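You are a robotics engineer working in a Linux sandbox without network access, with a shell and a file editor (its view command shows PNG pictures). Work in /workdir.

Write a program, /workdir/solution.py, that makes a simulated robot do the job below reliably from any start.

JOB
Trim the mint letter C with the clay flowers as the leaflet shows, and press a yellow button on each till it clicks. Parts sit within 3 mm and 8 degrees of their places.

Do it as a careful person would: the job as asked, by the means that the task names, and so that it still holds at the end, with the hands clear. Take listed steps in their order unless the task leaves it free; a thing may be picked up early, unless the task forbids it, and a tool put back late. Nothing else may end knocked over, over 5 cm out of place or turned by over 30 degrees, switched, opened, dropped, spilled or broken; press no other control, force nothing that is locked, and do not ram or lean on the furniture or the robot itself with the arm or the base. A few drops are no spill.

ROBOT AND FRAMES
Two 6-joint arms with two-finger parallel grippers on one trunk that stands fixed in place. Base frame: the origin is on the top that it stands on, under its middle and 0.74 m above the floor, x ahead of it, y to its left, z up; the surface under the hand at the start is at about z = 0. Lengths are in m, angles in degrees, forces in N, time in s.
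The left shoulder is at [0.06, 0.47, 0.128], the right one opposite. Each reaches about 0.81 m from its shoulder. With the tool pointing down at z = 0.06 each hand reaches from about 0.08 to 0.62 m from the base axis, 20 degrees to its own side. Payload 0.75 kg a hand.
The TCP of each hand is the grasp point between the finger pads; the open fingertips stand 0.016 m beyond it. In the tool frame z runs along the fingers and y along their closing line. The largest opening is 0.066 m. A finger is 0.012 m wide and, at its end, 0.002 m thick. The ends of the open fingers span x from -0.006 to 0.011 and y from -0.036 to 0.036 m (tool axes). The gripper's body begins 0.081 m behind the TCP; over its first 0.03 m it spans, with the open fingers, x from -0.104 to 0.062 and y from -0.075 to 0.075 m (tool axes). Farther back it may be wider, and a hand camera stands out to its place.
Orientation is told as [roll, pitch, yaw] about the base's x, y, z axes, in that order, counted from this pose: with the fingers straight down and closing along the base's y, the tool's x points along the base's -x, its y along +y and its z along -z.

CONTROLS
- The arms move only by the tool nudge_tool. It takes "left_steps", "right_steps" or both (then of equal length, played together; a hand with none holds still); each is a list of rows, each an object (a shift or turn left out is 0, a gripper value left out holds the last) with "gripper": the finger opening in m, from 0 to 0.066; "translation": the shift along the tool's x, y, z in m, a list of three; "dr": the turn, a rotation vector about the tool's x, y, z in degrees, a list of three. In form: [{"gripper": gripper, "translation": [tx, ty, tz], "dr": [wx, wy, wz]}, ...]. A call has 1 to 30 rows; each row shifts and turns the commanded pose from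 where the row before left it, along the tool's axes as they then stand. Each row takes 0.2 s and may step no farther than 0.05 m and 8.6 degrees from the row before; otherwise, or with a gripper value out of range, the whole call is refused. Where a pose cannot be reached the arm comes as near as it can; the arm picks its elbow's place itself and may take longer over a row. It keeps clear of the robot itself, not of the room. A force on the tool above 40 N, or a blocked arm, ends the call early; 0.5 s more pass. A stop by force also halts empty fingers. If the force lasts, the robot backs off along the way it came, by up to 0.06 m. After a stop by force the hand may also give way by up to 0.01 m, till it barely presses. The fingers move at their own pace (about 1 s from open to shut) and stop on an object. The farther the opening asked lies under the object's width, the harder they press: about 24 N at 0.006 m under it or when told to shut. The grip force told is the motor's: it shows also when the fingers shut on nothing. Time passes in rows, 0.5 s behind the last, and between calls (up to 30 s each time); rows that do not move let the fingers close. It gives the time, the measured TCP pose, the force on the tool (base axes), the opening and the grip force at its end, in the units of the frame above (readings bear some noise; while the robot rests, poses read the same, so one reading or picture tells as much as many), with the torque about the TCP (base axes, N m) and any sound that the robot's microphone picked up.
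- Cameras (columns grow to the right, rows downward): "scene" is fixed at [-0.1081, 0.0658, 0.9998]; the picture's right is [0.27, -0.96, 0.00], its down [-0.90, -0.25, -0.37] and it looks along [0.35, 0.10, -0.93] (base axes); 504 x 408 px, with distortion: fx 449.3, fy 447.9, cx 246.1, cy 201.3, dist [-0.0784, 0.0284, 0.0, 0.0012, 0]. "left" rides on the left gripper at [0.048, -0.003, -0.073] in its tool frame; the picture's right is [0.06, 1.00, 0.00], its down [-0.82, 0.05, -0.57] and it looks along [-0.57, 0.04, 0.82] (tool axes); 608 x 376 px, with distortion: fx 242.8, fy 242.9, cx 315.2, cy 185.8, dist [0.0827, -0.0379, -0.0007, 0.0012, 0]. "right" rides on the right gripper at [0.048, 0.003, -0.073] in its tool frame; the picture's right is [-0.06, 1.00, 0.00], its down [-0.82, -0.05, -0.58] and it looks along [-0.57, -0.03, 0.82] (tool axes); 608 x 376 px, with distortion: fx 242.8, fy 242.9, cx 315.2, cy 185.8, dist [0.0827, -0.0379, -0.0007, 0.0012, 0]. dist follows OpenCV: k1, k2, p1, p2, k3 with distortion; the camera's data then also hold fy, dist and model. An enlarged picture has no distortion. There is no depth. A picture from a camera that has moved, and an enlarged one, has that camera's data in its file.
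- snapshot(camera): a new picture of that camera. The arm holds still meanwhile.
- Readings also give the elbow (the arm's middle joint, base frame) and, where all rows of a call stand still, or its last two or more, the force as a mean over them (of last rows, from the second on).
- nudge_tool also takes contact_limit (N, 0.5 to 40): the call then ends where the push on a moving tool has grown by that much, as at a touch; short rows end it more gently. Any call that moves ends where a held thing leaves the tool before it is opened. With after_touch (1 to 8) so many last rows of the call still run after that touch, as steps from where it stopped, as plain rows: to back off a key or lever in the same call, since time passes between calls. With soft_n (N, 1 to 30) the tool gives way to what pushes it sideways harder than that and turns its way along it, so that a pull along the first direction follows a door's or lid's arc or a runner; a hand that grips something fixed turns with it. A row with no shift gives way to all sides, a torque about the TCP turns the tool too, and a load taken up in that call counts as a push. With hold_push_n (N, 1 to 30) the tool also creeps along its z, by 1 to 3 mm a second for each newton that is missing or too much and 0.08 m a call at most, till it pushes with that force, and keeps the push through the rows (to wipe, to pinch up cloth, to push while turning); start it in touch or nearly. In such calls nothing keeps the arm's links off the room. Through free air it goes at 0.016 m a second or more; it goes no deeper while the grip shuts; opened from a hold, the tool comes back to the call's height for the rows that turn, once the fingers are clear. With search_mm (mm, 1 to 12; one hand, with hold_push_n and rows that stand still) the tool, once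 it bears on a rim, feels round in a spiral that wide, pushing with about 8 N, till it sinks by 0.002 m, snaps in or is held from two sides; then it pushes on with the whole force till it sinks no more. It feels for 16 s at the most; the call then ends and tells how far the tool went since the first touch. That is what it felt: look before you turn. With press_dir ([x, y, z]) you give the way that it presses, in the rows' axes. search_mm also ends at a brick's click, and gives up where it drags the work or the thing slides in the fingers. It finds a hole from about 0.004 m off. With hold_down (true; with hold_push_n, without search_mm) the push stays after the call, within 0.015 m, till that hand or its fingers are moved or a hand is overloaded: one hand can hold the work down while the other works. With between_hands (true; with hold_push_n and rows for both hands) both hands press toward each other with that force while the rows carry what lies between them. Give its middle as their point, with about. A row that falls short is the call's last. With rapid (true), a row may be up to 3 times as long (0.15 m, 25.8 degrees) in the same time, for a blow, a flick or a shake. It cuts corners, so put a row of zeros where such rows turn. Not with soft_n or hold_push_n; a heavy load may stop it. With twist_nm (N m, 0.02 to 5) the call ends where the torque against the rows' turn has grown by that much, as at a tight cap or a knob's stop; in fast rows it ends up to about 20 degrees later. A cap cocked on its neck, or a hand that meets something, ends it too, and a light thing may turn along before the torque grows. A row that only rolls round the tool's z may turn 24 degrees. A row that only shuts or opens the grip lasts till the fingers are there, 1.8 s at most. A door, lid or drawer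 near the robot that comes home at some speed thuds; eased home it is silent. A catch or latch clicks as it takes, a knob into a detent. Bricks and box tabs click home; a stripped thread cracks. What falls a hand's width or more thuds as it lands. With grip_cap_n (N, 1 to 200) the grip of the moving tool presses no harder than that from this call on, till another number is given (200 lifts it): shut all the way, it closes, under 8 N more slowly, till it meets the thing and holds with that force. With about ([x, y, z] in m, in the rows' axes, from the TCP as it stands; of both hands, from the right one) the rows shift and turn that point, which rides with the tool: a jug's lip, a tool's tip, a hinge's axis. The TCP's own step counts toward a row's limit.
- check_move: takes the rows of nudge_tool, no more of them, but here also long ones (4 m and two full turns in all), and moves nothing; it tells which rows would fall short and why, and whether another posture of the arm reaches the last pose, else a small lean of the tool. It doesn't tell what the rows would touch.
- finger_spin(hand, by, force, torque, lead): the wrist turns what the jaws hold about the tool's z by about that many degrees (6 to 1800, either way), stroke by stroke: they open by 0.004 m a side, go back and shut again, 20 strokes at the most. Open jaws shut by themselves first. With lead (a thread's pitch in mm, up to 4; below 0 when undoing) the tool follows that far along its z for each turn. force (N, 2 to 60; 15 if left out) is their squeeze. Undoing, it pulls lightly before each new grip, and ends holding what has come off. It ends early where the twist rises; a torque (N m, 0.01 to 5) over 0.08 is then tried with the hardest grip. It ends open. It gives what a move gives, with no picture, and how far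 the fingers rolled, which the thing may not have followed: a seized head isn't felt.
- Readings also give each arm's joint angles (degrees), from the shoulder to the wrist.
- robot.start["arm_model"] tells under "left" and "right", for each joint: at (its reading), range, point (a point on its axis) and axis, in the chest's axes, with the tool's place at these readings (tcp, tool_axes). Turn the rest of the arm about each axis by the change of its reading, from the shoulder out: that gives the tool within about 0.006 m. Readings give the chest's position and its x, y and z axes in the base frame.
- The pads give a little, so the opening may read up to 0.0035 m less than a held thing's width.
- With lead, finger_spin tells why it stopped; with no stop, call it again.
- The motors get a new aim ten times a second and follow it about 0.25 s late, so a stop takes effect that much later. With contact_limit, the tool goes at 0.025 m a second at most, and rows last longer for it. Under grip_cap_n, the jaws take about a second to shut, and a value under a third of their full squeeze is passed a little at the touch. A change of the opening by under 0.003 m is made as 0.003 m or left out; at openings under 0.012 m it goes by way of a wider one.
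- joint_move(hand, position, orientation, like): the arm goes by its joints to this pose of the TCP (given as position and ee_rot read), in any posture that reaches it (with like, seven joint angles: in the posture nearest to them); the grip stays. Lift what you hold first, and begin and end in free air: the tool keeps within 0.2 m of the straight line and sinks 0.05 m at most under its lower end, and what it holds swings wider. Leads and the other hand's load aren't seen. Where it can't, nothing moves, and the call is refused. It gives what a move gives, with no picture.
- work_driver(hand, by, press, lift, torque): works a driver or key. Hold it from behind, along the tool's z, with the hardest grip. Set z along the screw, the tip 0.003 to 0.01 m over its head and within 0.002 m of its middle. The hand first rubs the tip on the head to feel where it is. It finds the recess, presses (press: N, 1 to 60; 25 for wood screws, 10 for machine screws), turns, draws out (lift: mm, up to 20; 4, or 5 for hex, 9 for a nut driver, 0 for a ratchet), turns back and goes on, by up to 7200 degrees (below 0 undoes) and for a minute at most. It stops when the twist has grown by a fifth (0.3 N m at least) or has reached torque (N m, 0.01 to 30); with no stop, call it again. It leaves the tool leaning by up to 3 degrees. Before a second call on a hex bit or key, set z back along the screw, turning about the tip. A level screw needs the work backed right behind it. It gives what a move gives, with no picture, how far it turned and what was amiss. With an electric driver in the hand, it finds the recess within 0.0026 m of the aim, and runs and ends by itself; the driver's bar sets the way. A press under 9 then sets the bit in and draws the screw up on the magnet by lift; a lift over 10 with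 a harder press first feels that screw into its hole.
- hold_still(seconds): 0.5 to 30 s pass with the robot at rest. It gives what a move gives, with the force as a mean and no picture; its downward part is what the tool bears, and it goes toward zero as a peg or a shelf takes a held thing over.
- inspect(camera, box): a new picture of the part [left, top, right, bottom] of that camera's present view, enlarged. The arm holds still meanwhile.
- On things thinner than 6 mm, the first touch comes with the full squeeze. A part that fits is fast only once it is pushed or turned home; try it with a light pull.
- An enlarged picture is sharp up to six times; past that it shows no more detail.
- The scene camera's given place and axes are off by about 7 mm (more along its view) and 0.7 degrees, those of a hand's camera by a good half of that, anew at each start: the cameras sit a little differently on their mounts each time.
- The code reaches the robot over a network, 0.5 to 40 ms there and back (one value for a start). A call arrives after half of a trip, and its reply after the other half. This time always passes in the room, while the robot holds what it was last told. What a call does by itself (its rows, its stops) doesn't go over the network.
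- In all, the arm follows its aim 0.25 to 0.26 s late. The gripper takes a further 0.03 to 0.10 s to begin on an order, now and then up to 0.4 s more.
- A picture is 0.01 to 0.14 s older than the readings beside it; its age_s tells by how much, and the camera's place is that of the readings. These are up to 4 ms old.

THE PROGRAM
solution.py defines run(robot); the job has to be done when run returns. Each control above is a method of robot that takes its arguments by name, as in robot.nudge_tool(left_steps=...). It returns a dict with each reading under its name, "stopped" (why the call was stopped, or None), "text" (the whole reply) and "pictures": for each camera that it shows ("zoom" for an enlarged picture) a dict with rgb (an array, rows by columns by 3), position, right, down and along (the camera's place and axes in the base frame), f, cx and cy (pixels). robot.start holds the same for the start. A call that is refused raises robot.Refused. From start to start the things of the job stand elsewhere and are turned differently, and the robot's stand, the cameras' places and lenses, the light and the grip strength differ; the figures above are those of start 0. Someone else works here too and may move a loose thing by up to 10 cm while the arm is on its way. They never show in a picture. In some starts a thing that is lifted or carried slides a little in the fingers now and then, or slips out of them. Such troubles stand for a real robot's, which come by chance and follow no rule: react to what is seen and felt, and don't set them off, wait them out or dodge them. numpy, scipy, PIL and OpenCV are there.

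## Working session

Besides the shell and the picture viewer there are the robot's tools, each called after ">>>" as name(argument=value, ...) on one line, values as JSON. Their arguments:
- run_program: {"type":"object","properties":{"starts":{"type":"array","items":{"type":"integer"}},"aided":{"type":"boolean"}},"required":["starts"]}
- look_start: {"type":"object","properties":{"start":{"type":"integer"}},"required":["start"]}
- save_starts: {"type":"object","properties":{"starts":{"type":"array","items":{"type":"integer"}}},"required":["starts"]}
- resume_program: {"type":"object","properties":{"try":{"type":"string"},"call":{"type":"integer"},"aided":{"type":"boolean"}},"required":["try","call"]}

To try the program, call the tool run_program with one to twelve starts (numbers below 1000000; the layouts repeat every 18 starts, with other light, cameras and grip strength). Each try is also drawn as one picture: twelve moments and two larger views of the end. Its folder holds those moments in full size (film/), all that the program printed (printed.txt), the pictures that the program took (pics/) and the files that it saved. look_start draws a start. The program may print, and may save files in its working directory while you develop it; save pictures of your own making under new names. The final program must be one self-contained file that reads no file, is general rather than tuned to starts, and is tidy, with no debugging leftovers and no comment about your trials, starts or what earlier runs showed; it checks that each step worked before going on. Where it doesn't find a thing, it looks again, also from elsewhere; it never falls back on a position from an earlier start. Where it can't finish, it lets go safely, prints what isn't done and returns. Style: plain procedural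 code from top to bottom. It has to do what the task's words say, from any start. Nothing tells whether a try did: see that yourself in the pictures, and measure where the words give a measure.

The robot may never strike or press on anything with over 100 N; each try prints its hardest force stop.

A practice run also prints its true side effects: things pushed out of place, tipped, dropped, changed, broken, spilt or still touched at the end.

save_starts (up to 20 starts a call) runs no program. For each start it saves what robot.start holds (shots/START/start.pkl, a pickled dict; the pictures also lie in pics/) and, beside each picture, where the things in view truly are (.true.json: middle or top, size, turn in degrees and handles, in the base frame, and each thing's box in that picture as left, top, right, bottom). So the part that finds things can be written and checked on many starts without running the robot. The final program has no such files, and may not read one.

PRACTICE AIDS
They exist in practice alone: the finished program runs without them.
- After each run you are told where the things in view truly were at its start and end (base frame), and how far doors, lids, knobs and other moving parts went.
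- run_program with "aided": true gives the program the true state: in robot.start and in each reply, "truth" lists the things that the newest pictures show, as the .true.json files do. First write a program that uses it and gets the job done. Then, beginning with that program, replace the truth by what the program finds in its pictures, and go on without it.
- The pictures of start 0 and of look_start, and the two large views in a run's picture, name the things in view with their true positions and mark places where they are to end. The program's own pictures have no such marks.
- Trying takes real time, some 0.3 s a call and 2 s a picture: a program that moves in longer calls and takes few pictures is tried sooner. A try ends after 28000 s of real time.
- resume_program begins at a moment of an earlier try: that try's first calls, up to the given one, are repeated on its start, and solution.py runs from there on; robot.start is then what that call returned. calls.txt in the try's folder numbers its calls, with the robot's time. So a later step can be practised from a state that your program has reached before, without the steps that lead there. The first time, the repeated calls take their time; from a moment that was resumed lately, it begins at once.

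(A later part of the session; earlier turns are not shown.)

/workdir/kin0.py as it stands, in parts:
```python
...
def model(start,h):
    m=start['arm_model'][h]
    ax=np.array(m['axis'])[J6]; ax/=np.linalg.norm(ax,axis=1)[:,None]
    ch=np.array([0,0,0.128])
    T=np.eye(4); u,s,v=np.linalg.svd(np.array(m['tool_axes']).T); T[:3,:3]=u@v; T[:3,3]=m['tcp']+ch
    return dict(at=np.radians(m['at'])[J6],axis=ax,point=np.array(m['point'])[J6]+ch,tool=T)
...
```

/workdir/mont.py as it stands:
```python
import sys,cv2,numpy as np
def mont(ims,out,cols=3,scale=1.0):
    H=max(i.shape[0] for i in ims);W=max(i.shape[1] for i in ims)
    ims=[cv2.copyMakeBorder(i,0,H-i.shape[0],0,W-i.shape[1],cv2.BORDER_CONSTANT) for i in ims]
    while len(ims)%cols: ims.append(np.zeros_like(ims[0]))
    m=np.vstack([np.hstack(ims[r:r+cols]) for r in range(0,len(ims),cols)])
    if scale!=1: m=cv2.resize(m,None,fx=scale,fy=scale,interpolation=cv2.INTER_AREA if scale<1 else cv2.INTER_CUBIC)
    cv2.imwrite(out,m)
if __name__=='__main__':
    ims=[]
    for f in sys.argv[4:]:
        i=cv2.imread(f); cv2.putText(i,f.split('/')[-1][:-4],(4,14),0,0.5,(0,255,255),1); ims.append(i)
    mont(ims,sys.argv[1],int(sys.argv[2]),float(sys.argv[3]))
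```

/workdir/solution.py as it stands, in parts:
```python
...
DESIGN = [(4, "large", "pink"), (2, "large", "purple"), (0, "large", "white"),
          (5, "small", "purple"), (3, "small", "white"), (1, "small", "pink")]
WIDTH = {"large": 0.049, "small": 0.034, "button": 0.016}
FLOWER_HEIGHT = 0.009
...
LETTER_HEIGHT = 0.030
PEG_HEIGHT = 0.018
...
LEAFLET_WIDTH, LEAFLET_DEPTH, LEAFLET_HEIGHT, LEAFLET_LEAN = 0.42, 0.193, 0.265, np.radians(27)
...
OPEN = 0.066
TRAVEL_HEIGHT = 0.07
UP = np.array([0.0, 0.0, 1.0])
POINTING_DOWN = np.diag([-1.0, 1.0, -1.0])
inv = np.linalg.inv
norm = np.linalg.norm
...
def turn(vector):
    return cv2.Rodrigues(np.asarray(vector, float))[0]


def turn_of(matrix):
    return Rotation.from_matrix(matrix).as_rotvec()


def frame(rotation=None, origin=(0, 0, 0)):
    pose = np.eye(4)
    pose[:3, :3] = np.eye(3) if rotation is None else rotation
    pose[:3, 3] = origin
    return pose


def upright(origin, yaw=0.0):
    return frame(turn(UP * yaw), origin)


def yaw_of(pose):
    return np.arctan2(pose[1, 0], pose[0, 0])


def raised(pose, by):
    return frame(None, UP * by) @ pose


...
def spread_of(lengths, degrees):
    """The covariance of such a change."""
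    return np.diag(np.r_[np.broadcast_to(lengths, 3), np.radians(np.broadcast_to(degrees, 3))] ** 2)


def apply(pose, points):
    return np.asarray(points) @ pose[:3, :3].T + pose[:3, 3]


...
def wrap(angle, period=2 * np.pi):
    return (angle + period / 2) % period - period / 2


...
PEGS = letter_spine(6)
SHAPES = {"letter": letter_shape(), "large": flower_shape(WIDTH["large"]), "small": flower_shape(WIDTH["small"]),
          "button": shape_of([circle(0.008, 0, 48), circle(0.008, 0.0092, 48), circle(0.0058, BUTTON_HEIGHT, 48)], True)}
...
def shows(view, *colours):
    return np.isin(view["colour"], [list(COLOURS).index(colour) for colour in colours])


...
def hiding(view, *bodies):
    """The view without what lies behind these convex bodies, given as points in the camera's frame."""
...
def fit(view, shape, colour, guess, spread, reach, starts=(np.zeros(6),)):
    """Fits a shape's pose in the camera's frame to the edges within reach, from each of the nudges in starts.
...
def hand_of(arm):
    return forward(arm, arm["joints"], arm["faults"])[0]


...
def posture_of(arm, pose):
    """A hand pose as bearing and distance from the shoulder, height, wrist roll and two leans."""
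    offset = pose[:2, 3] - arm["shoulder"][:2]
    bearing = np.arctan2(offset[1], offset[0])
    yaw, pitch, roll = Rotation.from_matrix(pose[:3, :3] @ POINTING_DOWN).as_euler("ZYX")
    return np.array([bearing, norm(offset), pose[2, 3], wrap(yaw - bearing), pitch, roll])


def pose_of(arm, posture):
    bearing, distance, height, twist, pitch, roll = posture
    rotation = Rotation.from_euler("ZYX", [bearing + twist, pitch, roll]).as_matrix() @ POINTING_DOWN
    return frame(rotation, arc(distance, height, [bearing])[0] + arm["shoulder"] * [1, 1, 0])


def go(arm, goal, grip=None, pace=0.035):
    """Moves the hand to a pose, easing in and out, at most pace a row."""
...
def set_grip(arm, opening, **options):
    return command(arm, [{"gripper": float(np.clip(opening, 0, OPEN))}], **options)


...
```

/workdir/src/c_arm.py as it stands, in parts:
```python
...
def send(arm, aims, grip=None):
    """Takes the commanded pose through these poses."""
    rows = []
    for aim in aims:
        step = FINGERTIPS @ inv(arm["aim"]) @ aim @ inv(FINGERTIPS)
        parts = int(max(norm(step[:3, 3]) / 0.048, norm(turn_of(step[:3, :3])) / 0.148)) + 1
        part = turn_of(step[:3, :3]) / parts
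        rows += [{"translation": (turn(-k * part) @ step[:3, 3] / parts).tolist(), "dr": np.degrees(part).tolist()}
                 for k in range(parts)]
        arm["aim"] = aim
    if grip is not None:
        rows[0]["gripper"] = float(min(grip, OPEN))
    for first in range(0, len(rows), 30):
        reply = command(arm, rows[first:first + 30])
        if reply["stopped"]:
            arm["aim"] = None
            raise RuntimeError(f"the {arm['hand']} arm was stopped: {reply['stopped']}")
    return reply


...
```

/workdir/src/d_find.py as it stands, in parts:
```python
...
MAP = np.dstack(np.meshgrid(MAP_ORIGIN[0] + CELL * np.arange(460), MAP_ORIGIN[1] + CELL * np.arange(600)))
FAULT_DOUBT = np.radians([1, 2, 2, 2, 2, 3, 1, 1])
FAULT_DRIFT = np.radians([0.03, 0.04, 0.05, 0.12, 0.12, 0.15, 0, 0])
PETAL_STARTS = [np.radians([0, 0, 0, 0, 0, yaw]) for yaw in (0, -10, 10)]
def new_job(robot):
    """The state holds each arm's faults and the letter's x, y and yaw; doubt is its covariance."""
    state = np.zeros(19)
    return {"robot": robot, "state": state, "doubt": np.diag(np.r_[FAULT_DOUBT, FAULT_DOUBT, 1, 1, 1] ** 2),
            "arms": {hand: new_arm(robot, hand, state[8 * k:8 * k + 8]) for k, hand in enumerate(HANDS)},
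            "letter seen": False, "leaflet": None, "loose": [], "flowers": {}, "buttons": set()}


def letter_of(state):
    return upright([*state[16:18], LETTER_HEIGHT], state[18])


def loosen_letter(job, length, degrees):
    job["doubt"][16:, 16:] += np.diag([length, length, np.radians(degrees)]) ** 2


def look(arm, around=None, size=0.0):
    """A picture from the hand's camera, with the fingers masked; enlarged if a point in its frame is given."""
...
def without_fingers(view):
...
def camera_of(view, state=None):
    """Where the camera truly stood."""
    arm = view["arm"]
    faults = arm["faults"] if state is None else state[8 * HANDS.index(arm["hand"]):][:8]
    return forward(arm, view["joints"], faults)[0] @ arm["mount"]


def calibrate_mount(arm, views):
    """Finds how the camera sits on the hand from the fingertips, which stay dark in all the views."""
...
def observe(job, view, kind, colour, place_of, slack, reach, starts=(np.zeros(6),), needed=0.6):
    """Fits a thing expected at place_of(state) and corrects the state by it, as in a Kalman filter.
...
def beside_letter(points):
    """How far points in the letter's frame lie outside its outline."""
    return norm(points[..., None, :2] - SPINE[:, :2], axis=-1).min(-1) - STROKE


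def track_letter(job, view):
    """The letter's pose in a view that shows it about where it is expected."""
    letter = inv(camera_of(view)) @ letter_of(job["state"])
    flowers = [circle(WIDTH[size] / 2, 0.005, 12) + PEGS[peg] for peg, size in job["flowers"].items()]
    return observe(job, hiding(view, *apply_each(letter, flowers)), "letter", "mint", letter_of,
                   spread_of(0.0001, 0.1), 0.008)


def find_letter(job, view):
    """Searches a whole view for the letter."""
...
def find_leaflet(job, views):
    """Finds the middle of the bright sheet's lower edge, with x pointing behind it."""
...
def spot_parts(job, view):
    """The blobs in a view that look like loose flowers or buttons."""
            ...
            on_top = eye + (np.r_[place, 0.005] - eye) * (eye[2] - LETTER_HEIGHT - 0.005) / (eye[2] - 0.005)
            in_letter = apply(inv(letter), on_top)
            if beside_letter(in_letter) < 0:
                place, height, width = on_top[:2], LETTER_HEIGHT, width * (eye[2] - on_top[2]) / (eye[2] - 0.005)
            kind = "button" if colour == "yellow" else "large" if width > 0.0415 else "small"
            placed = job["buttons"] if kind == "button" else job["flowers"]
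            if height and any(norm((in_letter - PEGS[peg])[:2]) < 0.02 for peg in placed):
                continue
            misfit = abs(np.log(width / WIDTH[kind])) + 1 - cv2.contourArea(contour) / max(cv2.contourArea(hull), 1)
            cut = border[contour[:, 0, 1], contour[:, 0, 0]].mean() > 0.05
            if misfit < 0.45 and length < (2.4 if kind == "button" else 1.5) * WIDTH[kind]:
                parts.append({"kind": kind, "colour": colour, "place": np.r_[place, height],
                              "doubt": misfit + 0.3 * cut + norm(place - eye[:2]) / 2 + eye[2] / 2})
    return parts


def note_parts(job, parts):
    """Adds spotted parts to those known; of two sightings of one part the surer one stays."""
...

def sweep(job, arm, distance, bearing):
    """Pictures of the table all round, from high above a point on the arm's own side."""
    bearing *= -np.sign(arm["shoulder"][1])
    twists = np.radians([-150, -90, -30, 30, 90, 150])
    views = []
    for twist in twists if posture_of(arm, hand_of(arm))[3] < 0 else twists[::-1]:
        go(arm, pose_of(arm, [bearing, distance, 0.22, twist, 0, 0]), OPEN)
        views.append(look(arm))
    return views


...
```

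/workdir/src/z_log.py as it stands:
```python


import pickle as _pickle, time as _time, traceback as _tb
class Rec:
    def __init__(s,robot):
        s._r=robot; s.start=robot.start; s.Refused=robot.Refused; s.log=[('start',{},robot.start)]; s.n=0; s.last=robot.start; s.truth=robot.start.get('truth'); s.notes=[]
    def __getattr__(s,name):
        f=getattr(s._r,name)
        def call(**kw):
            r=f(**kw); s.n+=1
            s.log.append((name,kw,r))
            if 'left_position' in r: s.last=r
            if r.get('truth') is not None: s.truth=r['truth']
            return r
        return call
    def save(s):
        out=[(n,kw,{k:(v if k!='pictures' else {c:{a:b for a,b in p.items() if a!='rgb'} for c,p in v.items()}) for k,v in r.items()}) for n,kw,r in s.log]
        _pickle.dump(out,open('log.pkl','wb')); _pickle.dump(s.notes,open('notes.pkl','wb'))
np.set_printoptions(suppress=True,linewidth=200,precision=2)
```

View /workdir/v/a.png

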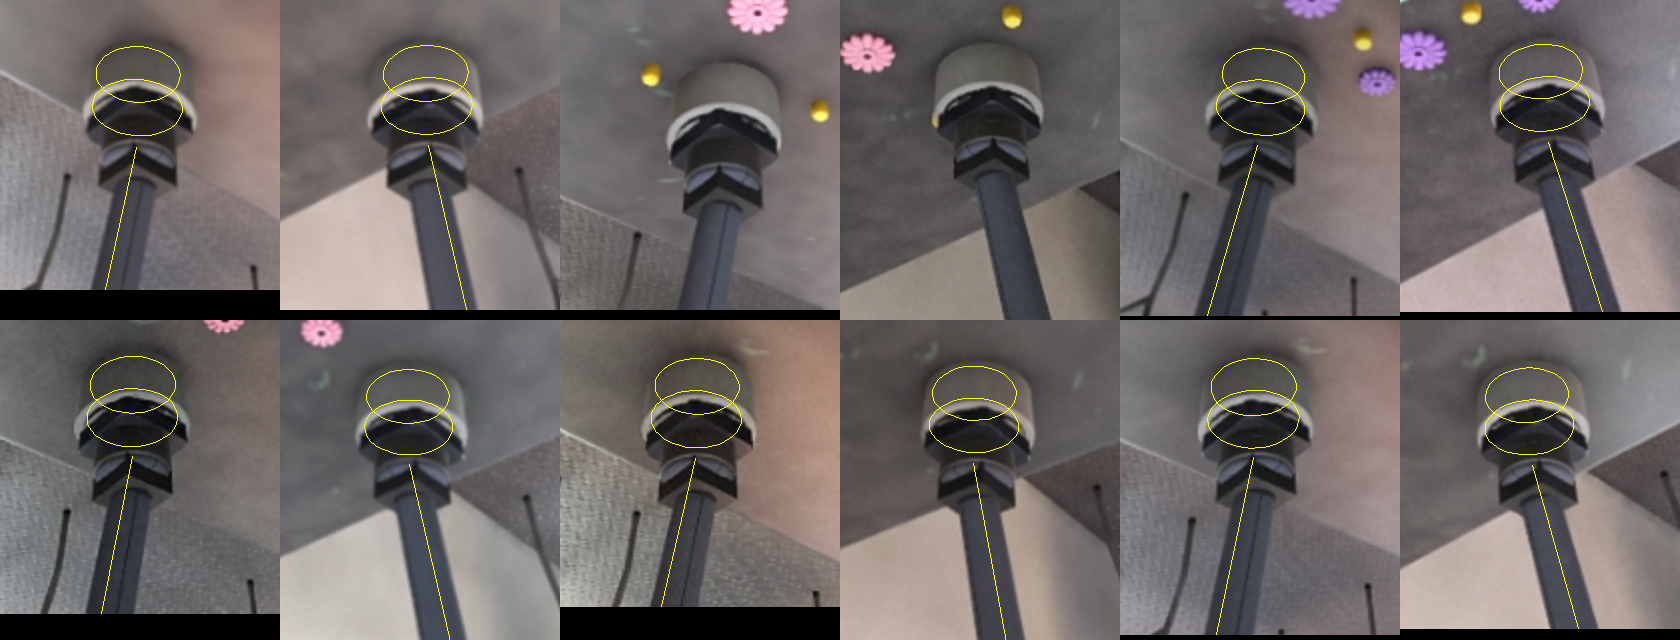

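```bash
cd /workdir && python3 - <<'EOF'
s=open('src/d_find.py').read()
s=s[:s.index('def sweep(job')].rstrip()+'\n'
s=s.replace('''            misfit = abs(np.log(width / WIDTH[kind])) + 1 - cv2.contourArea(contour) / max(cv2.contourArea(hull), 1)
''','''            filled = cv2.fillConvexPoly(np.zeros_like(mask), hull, 1) > 0
            misfit = abs(np.log(width / WIDTH[kind])) + 1 - mask[filled].mean()
''')
s=s.replace("np.radians([1, 2, 2, 2, 2, 3, 1, 1])","np.radians([0.7, 1, 1, 2, 2.5, 3, 0.8, 0.8])")
open('src/d_find.py','w').write(s)
EOF
cat > src/e_plan.py <<'EOF'


# ---- Planning ----

LEANS = np.radians([0, -8, 8, -16, 16, -24, 24, -32, 32])
SHARE = np.linspace(0, 1, 9)[:, None]


def hand_points(opening):
    """Points all over the fingers, the camera and the gripper's body."""
    fingers = [[x, side * (opening / 2 + y), -up] for up in (0, 0.01, 0.02, 0.03, 0.045, 0.06, 0.08)
               for x in (-0.005 - 0.37 * up, 0, 0.005 + 0.18 * up) for y in (0, 0.001 + 0.5 * up) for side in (1, -1)]
    camera = [[x, y, z] for x, z in ((0.061, -0.075), (0.076, -0.094)) for y in (-0.022, 0, 0.022)]
    body = [[x, y, z] for x in np.linspace(-0.108, 0.06, 7) for y in np.linspace(-0.075, 0.075, 7)
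            for z in (-0.095, -0.13, -0.19)]
    return np.array(fingers + camera + body)


def beside_post(points, centre, radius, top):
    return np.maximum(norm(points[:, :2] - centre, axis=1) - radius, points[:, 2] - top)


def tall_gap(job, points):
    """How far points keep from the leaflet, the robot's mast and its shoulders."""
    pole = np.outer(np.maximum(points[:, 2] - 0.09, 0), [-0.34, 0])
    gaps = [beside_post(points, [-0.004, 0], 0.05, 0.05), beside_post(points, [0, 0], 0.032, 0.105),
            beside_post(points, pole, 0.018, 1)]
    gaps += [beside_post(points, arm["shoulder"][:2], 0.065, 0.2) for arm in job["arms"].values()]
    if job["leaflet"] is not None:
        x, y, z = apply(inv(job["leaflet"]), points).T
        front = z * np.sin(LEAFLET_LEAN) - x * np.cos(LEAFLET_LEAN)
        gaps.append(np.max([front, np.abs(y) - LEAFLET_WIDTH / 2, x - LEAFLET_DEPTH, z - LEAFLET_HEIGHT], 0))
    return np.min(gaps)


def low_gap(job, points, place):
    """How far points keep from the letter and from the loose parts other than the one at this place."""
    local = apply(inv(letter_of(job["state"])), points[points[:, 2] < 0.1])
    gaps = [beside_post(local, peg[:2], 0.009, 0.024).min() for peg in PEGS]
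    if place[2] < LETTER_HEIGHT / 2:
        gaps.append(np.maximum(beside_letter(local), local[:, 2] - 0.005).min())
    gaps += [beside_post(points, part["place"][:2], WIDTH[part["kind"]] / 2, part["place"][2] + 0.012).min()
             for part in job["loose"] if 0.02 < norm(part["place"] - place) < 0.12]
    return min(gaps)


def strain(arm, hand):
    """How awkward a hand pose is for the arm."""
    wrist = hand[:3, 3] - 0.214 * hand[:3, 2] - arm["shoulder"]
    twist = abs(posture_of(arm, hand)[3])
    return (max(0, (norm(wrist) - 0.47) / 0.04) ** 2 + 100 * (norm(wrist) > 0.585)
            + max(0, (0.18 - norm(wrist[:2])) / 0.03) ** 2 + 0.05 * twist + 100 * (twist > 2.8))


def grip_of(kind, lean):
    """The hand's pose in a part's frame. On a flower each finger comes between two petals."""
    return frame(turn(UP * np.pi / 12) @ turn([0, lean, 0]) @ POINTING_DOWN, UP * (0.002 + 0.004 * abs(np.sin(lean))))


def best_turn(job, arm, kind, place, grip, on_peg):
    """Of the poses that look the same for a part at this place, the best for this grip: its cost, and the pose."""
    count = 24 if kind == "button" else 12
    body, options = hand_points(WIDTH[kind] + 0.012), []
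    for k in range(count):
        part = place @ upright([0, 0, 0], 2 * np.pi * k / count)
        hand = part @ grip
        cost = strain(arm, hand)
        if cost < 100:
            points = apply(hand, body)
            cost += np.exp(min(5, (0.022 - tall_gap(job, points)) / 0.006))
            if on_peg:
                inward = job["state"][16:18] - place[:2, 3]
                cost += 1.5 * (1 - hand[:2, 0] @ inward / norm(inward) / norm(hand[:2, 0]))
            else:
                cost += np.exp(min(5, (0.01 - low_gap(job, points, place[:3, 3])) / 0.004))
        options.append((cost, part))
    return min(options, key=lambda option: option[0])


def best_carry(job, arm, kind, source, target, on_peg):
    """The cost of carrying a part from one place to another, and the best lean of the hand for it."""
    options = []
    for lean in LEANS:
        grip = grip_of(kind, lean)
        cost = (lean / 0.35) ** 2 + best_turn(job, arm, kind, source, grip, False)[0]
        if cost < min([100] + [option[0] for option in options]):
            options.append((cost + best_turn(job, arm, kind, target, grip, on_peg)[0], lean))
    return min(options, default=(np.inf, 0.0))


def free_spot(job, part):
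    """A clear place on the table that both arms reach well."""
    spots = np.array([[x, y, 0] for x in np.arange(0.1, 0.36, 0.01) for y in np.arange(-0.12, 0.121, 0.01)])
    others = np.array([other["place"] for other in job["loose"] if other is not part] + [[0, 0, 0]])
    room = np.minimum(norm(spots[:, None] - others, axis=2).min(1) - 0.025,
                      beside_letter(apply(inv(letter_of(job["state"])), spots)))
    room = np.minimum(room, [tall_gap(job, spot[None] + 0.1 * UP) - 0.07 for spot in spots])
    far = np.max([norm((spots - arm["shoulder"])[:, :2], axis=1) for arm in job["arms"].values()], 0)
    return upright(spots[np.argmin(np.exp((0.06 - room) / 0.01) + (np.maximum(far - 0.5, 0) / 0.04) ** 2)])


def plan_carry(job, part, seat):
    """The arm and lean that take a part to its seat, or else to a spot from which the other arm can."""
    source, kind, options = upright(part["place"]), part["kind"], []
    for arm in job["arms"].values():
        cost, lean = best_carry(job, arm, kind, source, seat, True)
        options.append((cost, arm, lean, None))
    if min(option[0] for option in options) > 6:
        spot = free_spot(job, part)
        onward = min(best_carry(job, arm, kind, spot, seat, True)[0] for arm in job["arms"].values())
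        for arm in job["arms"].values():
            cost, lean = best_carry(job, arm, kind, source, spot, False)
            options.append((cost + onward + 2, arm, lean, spot))
    cost, arm, lean, spot = min(options, key=lambda option: option[0])
    if cost > 150:
        raise RuntimeError(f"no arm reaches the {part['colour']} part and its peg")
    return arm, lean, spot


def travel(job, arm, goal, grip=None):
    """Takes the hand over the low things and round the tall ones to a pose. The other arm is parked first."""
    for other in job["arms"].values():
        if other is not arm and job.get("working") is other:
            park(job, other)
    job["working"] = arm
    start, end = posture_of(arm, hand_of(arm)), posture_of(arm, goal)
    lifted, over = start.copy(), end.copy()
    lifted[2], over[2] = max(start[2], TRAVEL_HEIGHT), max(end[2], TRAVEL_HEIGHT)
    drawn_in = [np.r_[posture[0], min(posture[1], 0.26), posture[2:]] for posture in (lifted, over)]
    level = [np.r_[posture[:3], other[3:]] for posture, other in ((lifted, over), (over, lifted))]
    body = hand_points(max(arm["opening"], grip or 0))

    def gap_along(route):
        postures = np.vstack([a + SHARE * (b - a) for a, b in zip(route, route[1:])])
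        return tall_gap(job, np.vstack([apply(pose_of(arm, posture), body) for posture in postures]))

    routes = [[lifted, *between, over] for between in ([], level[:1], level[1:], drawn_in[:1], drawn_in[1:], drawn_in)]
    enough = min(0.03, gap_along([lifted, lifted]), gap_along([over, over])) - 0.003
    route = next((route for route in routes if gap_along(route) > enough), None) or max(routes, key=gap_along)
    if start[2] < TRAVEL_HEIGHT - 0.01:
        go(arm, pose_of(arm, lifted))
    for posture in route[1:]:
        go(arm, pose_of(arm, posture), grip)
    if end[2] < over[2]:
        go(arm, goal)


def park(job, arm):
    job["working"] = None
    travel(job, arm, pose_of(arm, [0, 0.22, 0.2, 0, 0, 0]))
    job["working"] = None


# ---- Looking round ----

def sweep(job, arm, distance, bearing):
    """Pictures of the table all round, from high above a point on the arm's own side."""
    twists = np.radians([-150, -90, -30, 30, 90, 150])
    views = []
    for twist in twists if posture_of(arm, hand_of(arm))[3] < 0 else twists[::-1]:
        travel(job, arm, pose_of(arm, [-bearing * np.sign(arm["shoulder"][1]), distance, 0.22, twist, 0, 0]), OPEN)
        views.append(look(arm))
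    return views


def locate_letter(job, view):
    """The letter's pose, if the view shows it: where it was, or elsewhere."""
    found = track_letter(job, view) if job["letter seen"] else None
    return find_letter(job, view) if found is None else found


def study_letter(job, arm):
    """Looks at the letter from two sides, as near as the arm gets with ease."""
    bearing, distance = posture_of(arm, letter_of(job["state"]) @ frame(POINTING_DOWN))[:2]
    seen = False
    for twist, back in ((-0.5, 0.04), (0.5, 0.1)):
        goal = pose_of(arm, [bearing, min(distance - back, 0.5), 0.15, twist, 0, 0])
        if tall_gap(job, apply(goal, hand_points(OPEN))) > 0.02:
            travel(job, arm, goal, OPEN)
            seen |= locate_letter(job, look(arm)) is not None
    return seen


def survey(job):
    """Calibrates the cameras and arms and finds the letter, the leaflet and the loose parts."""
    arms = sorted(job["arms"].values(), key=lambda arm: abs(hand_of(arm)[1, 3]))
    job["working"], views = arms[1], []
    for distance, bearing in ((0.35, 0.95), (0.3, 0.6), (0.38, 1.15)):
        for arm in arms:
            own = sweep(job, arm, distance, bearing)
            arm["calibrated"] = arm.get("calibrated") or calibrate_mount(arm, own)
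            views += [without_fingers(view) for view in own]
        for view in sorted(views, key=lambda view: -view["clear"][shows(view, "mint")].sum(dtype=int)):
            if not job["letter seen"]:
                find_letter(job, view)
        find_leaflet(job, views)
        if job["letter seen"] and job["leaflet"] is not None and all(arm["calibrated"] for arm in arms):
            break
    else:
        raise RuntimeError("the letter, the leaflet or the fingertips could not be made out")
    for arm in arms[::-1]:
        study_letter(job, arm)
    for view in views:
        track_letter(job, view)
    find_leaflet(job, views)
    for view in views:
        note_parts(job, spot_parts(job, view))
EOF
cat > src/f_act.py <<'EOF'


# ---- Handling the parts ----

def seat_of(letter, kind, peg):
    """The pose in which a part is to end on its peg."""
    return letter @ upright(PEGS[peg] + UP * (FLOWER_HEIGHT if kind == "button" else 0))


def like(pose, model, kind):
    """Of the poses that look the same for a part, the one turned most nearly like the model."""
    yaw = yaw_of(inv(pose) @ model)
    return pose @ upright([0, 0, 0], yaw if kind == "button" else yaw - wrap(yaw, np.pi / 6))


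def close_look(arm, pose):
    """An enlarged picture of a part that lies about at this pose."""
    return look(arm, apply(inv(hand_of(arm) @ arm["mount"]) @ pose, 0.005 * UP), 0.07)


def measure_part(job, view, part, pose, reach):
    """The pose of a part that rests level near this pose, or None."""
    slack = spread_of([0.05, 0.05, 0.001], [1.5, 1.5, 20])
    starts = PETAL_STARTS[:1 if part["kind"] == "button" else 3]
    return observe(job, view, part["kind"], part["colour"], lambda state: pose, slack, reach, starts, 0.7)


def sight_part(job, arm, part):
    """Looks for a part from above. Returns its pose, or None if it doesn't lie where it was seen."""
    view = look(arm)
    spotted = spot_parts(job, view)
    near = [other for other in spotted if other["colour"] == part["colour"]
            and norm(other["place"] - part["place"]) < 0.05]
    job["loose"].remove(part) if any(part is other for other in job["loose"]) else None
    note_parts(job, spotted)
    for other in sorted(near, key=lambda other: norm(other["place"] - part["place"])) + [part]:
        pose = measure_part(job, view, part, upright(other["place"]), 0.003)
        if pose is not None:
            return pose
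    return None


def pick_up(job, arm, part, lean):
    """Grips a part and lifts it. Returns the part's pose in the camera's frame."""
    kind, grip = part["kind"], grip_of(part["kind"], lean)
    pose = best_turn(job, arm, kind, upright(part["place"]), grip, False)[1]
    travel(job, arm, raised(pose @ grip, TRAVEL_HEIGHT), OPEN)
    pose = sight_part(job, arm, part)
    if pose is None:
        raise RuntimeError(f"the {part['colour']} part is not where it was seen")
    pose = best_turn(job, arm, kind, upright(pose[:3, 3], yaw_of(pose)), grip, False)[1]
    travel(job, arm, raised(pose @ grip, 0.02), WIDTH[kind] + 0.012)
    for height in (0.006, 0.0, None, None):
        found = measure_part(job, close_look(arm, pose), part, pose, 0.004)
        if found is None:
            raise RuntimeError(f"the {part['colour']} part was lost from sight")
        pose = like(upright(found[:3, 3], yaw_of(found)), pose, kind)
        error = (inv(pose @ grip) @ hand_of(arm))[:3, 3]
        dbg('pick', height, pose[:3, 3] * 1e3, error * 1e3)
        if height is None and np.all(np.abs(error) < [0.0012, 0.0015, 0.0008]):
            break
        go(arm, raised(pose @ grip, height or 0.0), pace=0.01)
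    held = inv(hand_of(arm) @ arm["mount"]) @ found
    reply = set_grip(arm, WIDTH[kind] - 0.008)
    dbg('grip', arm['opening'], reply[arm['hand'] + '_grip_force'])
    go(arm, raised(hand_of(arm), 0.02), pace=0.01)
    return measure_held(arm, part, like(held, inv(arm["mount"]) @ inv(grip), kind))


def measure_held(arm, part, held):
    """The pose of the part in the hand, in the camera's frame."""
    view = look(arm, apply(held, 0.005 * UP), 0.03 + 0.8 * WIDTH[part["kind"]])
    found = fit(view, SHAPES[part["kind"]], part["colour"], held, spread_of(0.002, [3, 3, 5]), 0.003)
    dbg('held', found['share'], found['count'], found['shift'][:3] * 1e3, np.degrees(found['shift'][3:]), arm['opening'])
    if found["share"] < 0.6:
        raise RuntimeError(f"the {part['colour']} part is not in the fingers")
    return found["pose"]


def offset_from_seat(job, arm, part, held, peg):
    """The seat's pose and the held part's offset from it, as seen now."""
    view = hiding(look(arm), apply(held, SHAPES[part["kind"]]["points"]))
    letter = track_letter(job, view)
    if letter is None:
        raise RuntimeError("the letter is not where it was seen")
    pose = camera_of(view) @ held
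    seat = like(seat_of(letter, part["kind"], peg), pose, part["kind"])
    return seat, inv(seat) @ pose


def line_up(job, arm, part, held, peg):
    """Brings the held part just over its peg. Returns the seat and the part's pose in the camera's frame."""
    kind = part["kind"]
    tip = PEG_HEIGHT - (FLOWER_HEIGHT if kind == "button" else 0)
    seat = best_turn(job, arm, kind, seat_of(letter_of(job["state"]), kind, peg), inv(arm["mount"] @ held), True)[1]
    travel(job, arm, raised(seat, TRAVEL_HEIGHT - seat[2, 3]) @ inv(arm["mount"] @ held))
    for step in range(10):
        if step in (0, 2):
            held = measure_held(arm, part, held)
        seat, offset = offset_from_seat(job, arm, part, held, peg)
        dbg('align', offset[:3, 3] * 1e3, np.degrees(turn_of(offset[:3, :3])))
        if step >= 2 and norm(offset[:2, 3]) < (0.0004 if kind == "button" else 0.0008) and offset[2, 3] < tip + 0.004:
            break
        go(arm, raised(seat, tip + (0.008 if step == 0 else 0.0025)) @ inv(arm["mount"] @ held), pace=0.01)
    return seat, held


def let_go(arm, kind):
    set_grip(arm, WIDTH[kind] + 0.01)
    go(arm, raised(hand_of(arm), 0.03), pace=0.015)


def thread_flower(job, arm, part, held, peg):
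    seat, held = line_up(job, arm, part, held, peg)
    for height in (0.01, 0.001):
        go(arm, raised(seat, height) @ inv(arm["mount"] @ held), pace=0.005)
        loosen_letter(job, 0.001, 0.5)
        held = measure_held(arm, part, held)
        seat, offset = offset_from_seat(job, arm, part, held, peg)
        dbg('thread', offset[:3, 3] * 1e3, np.degrees(turn_of(offset[:3, :3])))
    let_go(arm, part["kind"])
    job["flowers"][peg] = part["kind"]
EOF
sed -i 's/    job\["loose"\].remove(part) if any(part is other for other in job\["loose"\]) else None/    job["loose"] = [other for other in job["loose"] if other is not part]/' src/f_act.py
cat >> src/z_log.py <<'EOF'
ROBOT=None
def dbg(*a):
    print(getattr(ROBOT,'n',''),*[round(float(x),4) if isinstance(x,(float,np.floating)) else x for x in a])
EOF
cat > t2.py <<'EOF'

def run(robot):
    global ROBOT
    ROBOT=robot=Rec(robot) if not hasattr(robot,'upto') else robot
    try:
        job=new_job(robot); survey(job)
        dbg('state',np.degrees(job['state'][:16]),job['state'][16:18]*1e3,len(job['loose']))
        for peg,kind,colour in DESIGN[:1]+DESIGN[3:4]+[(4,'button','yellow')]:
            part=min([p for p in job['loose'] if p['kind']==kind and p['colour']==colour],key=lambda p:p['doubt'])
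            arm,lean,spot=plan_carry(job,part,seat_of(letter_of(job['state']),kind,peg))
            dbg('plan',kind,colour,arm['hand'],np.degrees(lean),spot)
            held=pick_up(job,arm,part,lean)
            if kind!='button': thread_flower(job,arm,part,held,peg)
            else: line_up(job,arm,part,held,peg)
    except Exception: _tb.print_exc()
    robot.save()
EOF
cat src/*.py t2.py > solution.py
```

```text
(no output)
```

>>> run_program(starts=[5], aided=true)

```text
start 5: the program crashed; ended at 89 s after 52 calls; force stops 0; side effects: none; picture: runs/010_start5/film.png
truly, at the start (base frame, m): pegged cee letter middle [0.249, -0.045, 0.024], turned -80.0 degrees; large clay flower middle [0.316, -0.39, 0.005], turned 72.0 degrees; small clay flower middle [0.084, -0.173, 0.005], turned 50.0 degrees; large clay flower middle [0.318, 0.142, 0.005], turned 71.0 degrees; small clay flower middle [0.192, -0.275, 0.005], turned 0.0 degrees; large clay flower middle [0.424, -0.411, 0.005], turned 3.0 degrees; small clay flower middle [0.196, 0.104, 0.005], turned -40.0 degrees; flower button middle [0.252, 0.092, 0.007], turned -35.0 degrees; flower button middle [0.41, 0.11, 0.007], turned -7.0 degrees; flower button middle [0.327, 0.211, 0.007], turned 63.0 degrees; flower button middle [0.187, -0.208, 0.007], turned 56.0 degrees; flower button middle [0.391, -0.093, 0.007], turned 64.0 degrees; flower button middle [0.094, -0.308, 0.007], turned -41.0 degrees; leaflet middle [0.588, 0.021, 0.133], turned -86.0 degrees
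truly, at the end (base frame, m): pegged cee letter middle [0.249, -0.045, 0.024], turned -80.0 degrees; large clay flower middle [0.316, -0.39, 0.005], turned 72.0 degrees; small clay flower middle [0.084, -0.173, 0.005], turned 50.0 degrees; large clay flower middle [0.318, 0.142, 0.005], turned 71.0 degrees; small clay flower middle [0.192, -0.275, 0.005], turned 0.0 degrees; large clay flower middle [0.18, -0.082, 0.036], turned 159.0 degrees; small clay flower middle [0.196, 0.104, 0.005], turned -40.0 degrees; flower button middle [0.252, 0.092, 0.007], turned -35.0 degrees; flower button middle [0.41, 0.11, 0.007], turned -7.0 degrees; flower button middle [0.327, 0.211, 0.007], turned 63.0 degrees; flower button middle [0.187, -0.208, 0.007], turned 56.0 degrees; flower button middle [0.391, -0.093, 0.007], turned 64.0 degrees; flower button middle [0.094, -0.308, 0.007], turned -41.0 degrees; leaflet middle [0.588, 0.021, 0.133], turned -86.0 degrees
<function Robot.__getattr__.<locals>.call at 0x7fb0e0883c40> state [ 1.12  0.23 -0.13 -0.16 -2.37  0.43 -0.25 -0.06 -1.22  0.14  0.07  0.41  1.96  0.69  0.34  0.07] [249.57 -48.77] 16
<function Robot.__getattr__.<locals>.call at 0x7fb0e0883c40> plan large pink right 0.0 None
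<function Robot.__getattr__.<locals>.call at 0x7fb0e0883c40> pick 0.006 [ 415.12 -418.23    1.7 ] [ -1.14  -0.75 -21.51]
<function Robot.__getattr__.<locals>.call at 0x7fb0e0883c40> pick 0.0 [ 414.86 -417.86    1.25] [ 0.03  0.37 -6.13]
<function Robot.__getattr__.<locals>.call at 0x7fb0e0883c40> pick None [ 414.4  -418.09    1.18] [0.97 0.02 0.59]
<function Robot.__getattr__.<locals>.call at 0x7fb0e0883c40> grip 0.0462 32.2
<function Robot.__getattr__.<locals>.call at 0x7fb0e0883c40> held 0.9889 89 [0.09 0.1  0.4 ] [ 0.21 -0.03  0.32] 0.0462
Traceback (most recent call last):
  File "solution.py", line 1043, in run
    if kind!='button': thread_flower(job,arm,part,held,peg)
                       ~~~~~~~~~~~~~^^^^^^^^^^^^^^^^^^^^^^^
  File "solution.py", line 983, in thread_flower
    seat, held = line_up(job, arm, part, held, peg)
                 ~~~~~~~^^^^^^^^^^^^^^^^^^^^^^^^^^^
  File "solution.py", line 965, in line_up
    travel(job, arm, raised(seat, TRAVEL_HEIGHT - seat[2, 3]) @ inv(arm["mount"] @ held))
    ~~~~~~^^^^^^^^^^^^^^^^^^^^^^^^^^^^^^^^^^^^^^^^^^^^^^^^^^^^^^^^^^^^^^^^^^^^^^^^^^^^^^^
  File "solution.py", line 805, in travel
    go(arm, pose_of(arm, posture), grip)
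    ~~^^^^^^^^^^^^^^^^^^^^^^^^^^^^^^^^^^
  File "solution.py", line 421, in go
    return follow(arm, path[1:], grip)
  File "solution.py", line 386, in follow
    reply = send(arm, aims, grip)
  File "solution.py", line 370, in send
    raise RuntimeError(f"the {arm['hand']} arm was stopped: {reply['stopped']}")
RuntimeError: the right arm was stopped: stopped in row 24 (right hand): the held thing left the tool; the commanded pose is now the measured one
Traceback (most recent call last):
  File "solution.py", line 1046, in run
    robot.save()
    ~~~~~~~~~~^^
Refused: no such method
```

View /workdir/runs/010_start5/film.png

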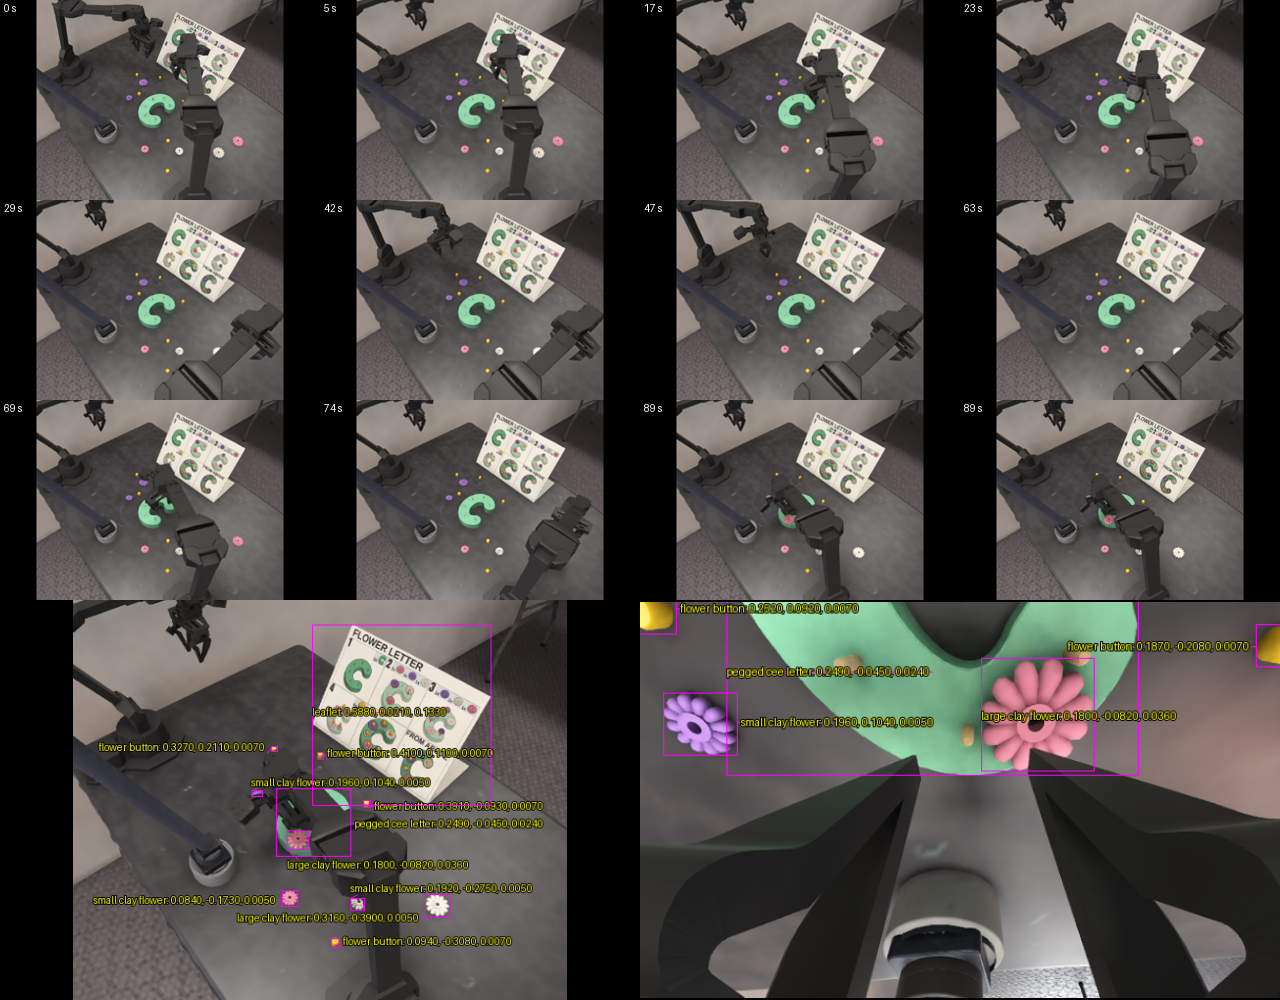

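```bash
cd /workdir && tail -12 runs/010_start5/calls.txt | cut -c1-260; python3 mont.py v/a.png 3 1 $(ls runs/010_start5/pics/*.png | tail -6)
```

```text
40 75.0 s nudge_tool
41 76.3 s nudge_tool
42 76.3 s inspect
43 77.8 s nudge_tool
44 77.8 s inspect
45 79.0 s nudge_tool
46 79.0 s inspect
47 80.5 s nudge_tool
48 81.8 s nudge_tool
49 81.8 s inspect
50 83.2 s nudge_tool
51 89.2 s nudge_tool
```

View /workdir/v/a.png

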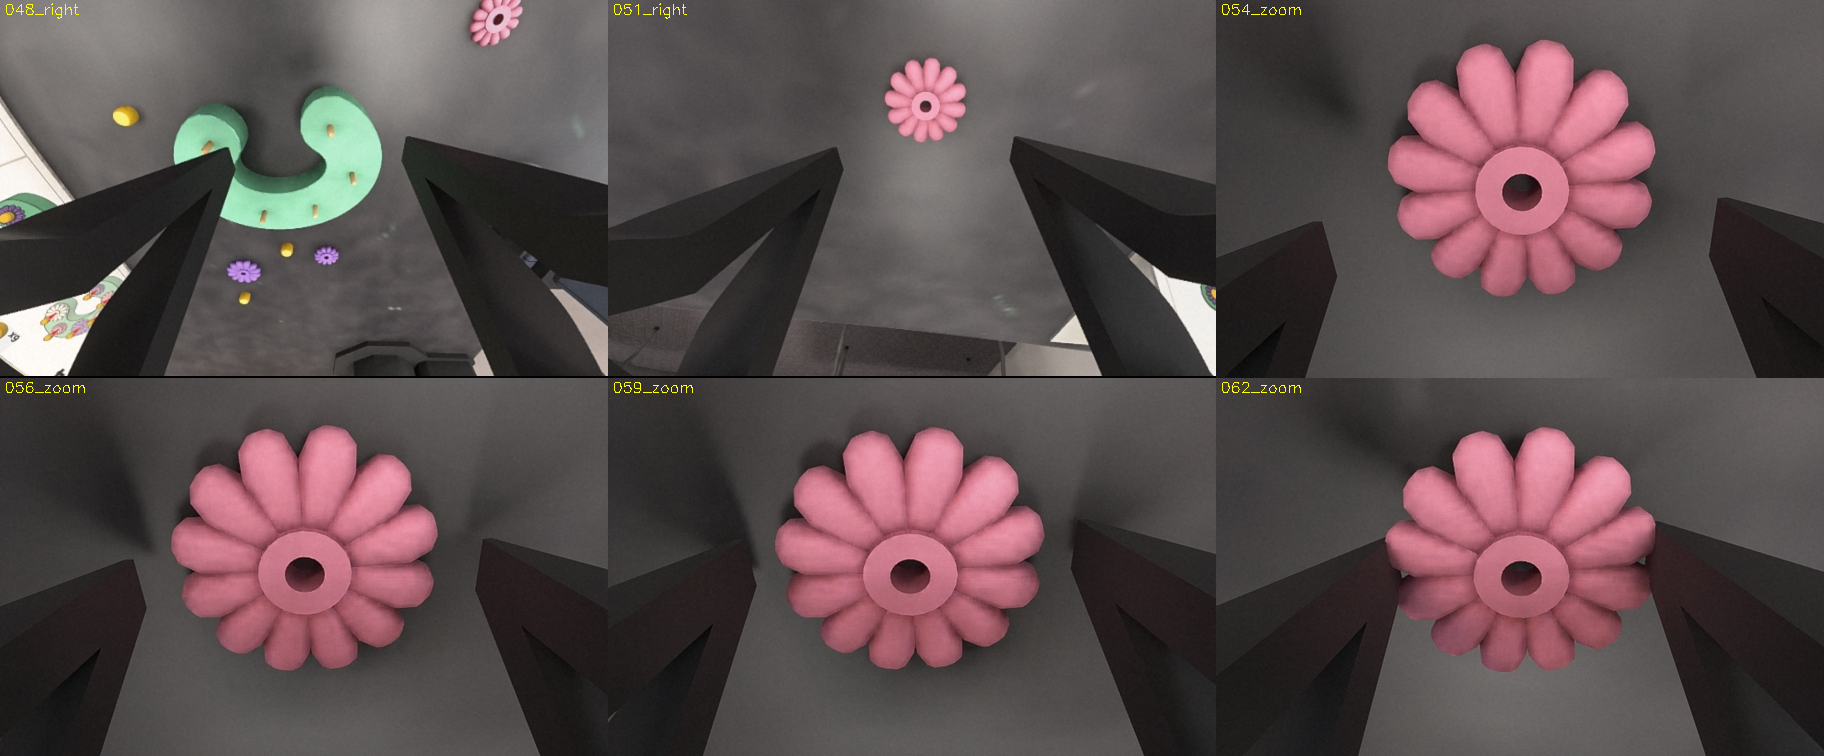

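```bash
cd /workdir && sed -i "s/ROBOT=robot=Rec(robot) if not hasattr(robot,'upto') else robot/ROBOT=robot=robot if type(robot).__name__=='Replay' else Rec(robot)/" t2.py && sed -i 's/_tb.print_exc()/print(_tb.format_exc()[-500:])/' t2.py && sed -i 's/            arm\["aim"\] = None\n//' src/c_arm.py && python3 - <<'EOF'
s=open('/workdir/src/c_arm.py').read()
s=s.replace('''            arm["aim"] = None
            raise''','''            arm["aim"] = arm["read pose"] if "now the measured" in reply["stopped"] else None
            raise''')
open('/workdir/src/c_arm.py','w').write(s)
EOF
cat src/*.py t2.py > solution.py
```

```text
(no output)
```

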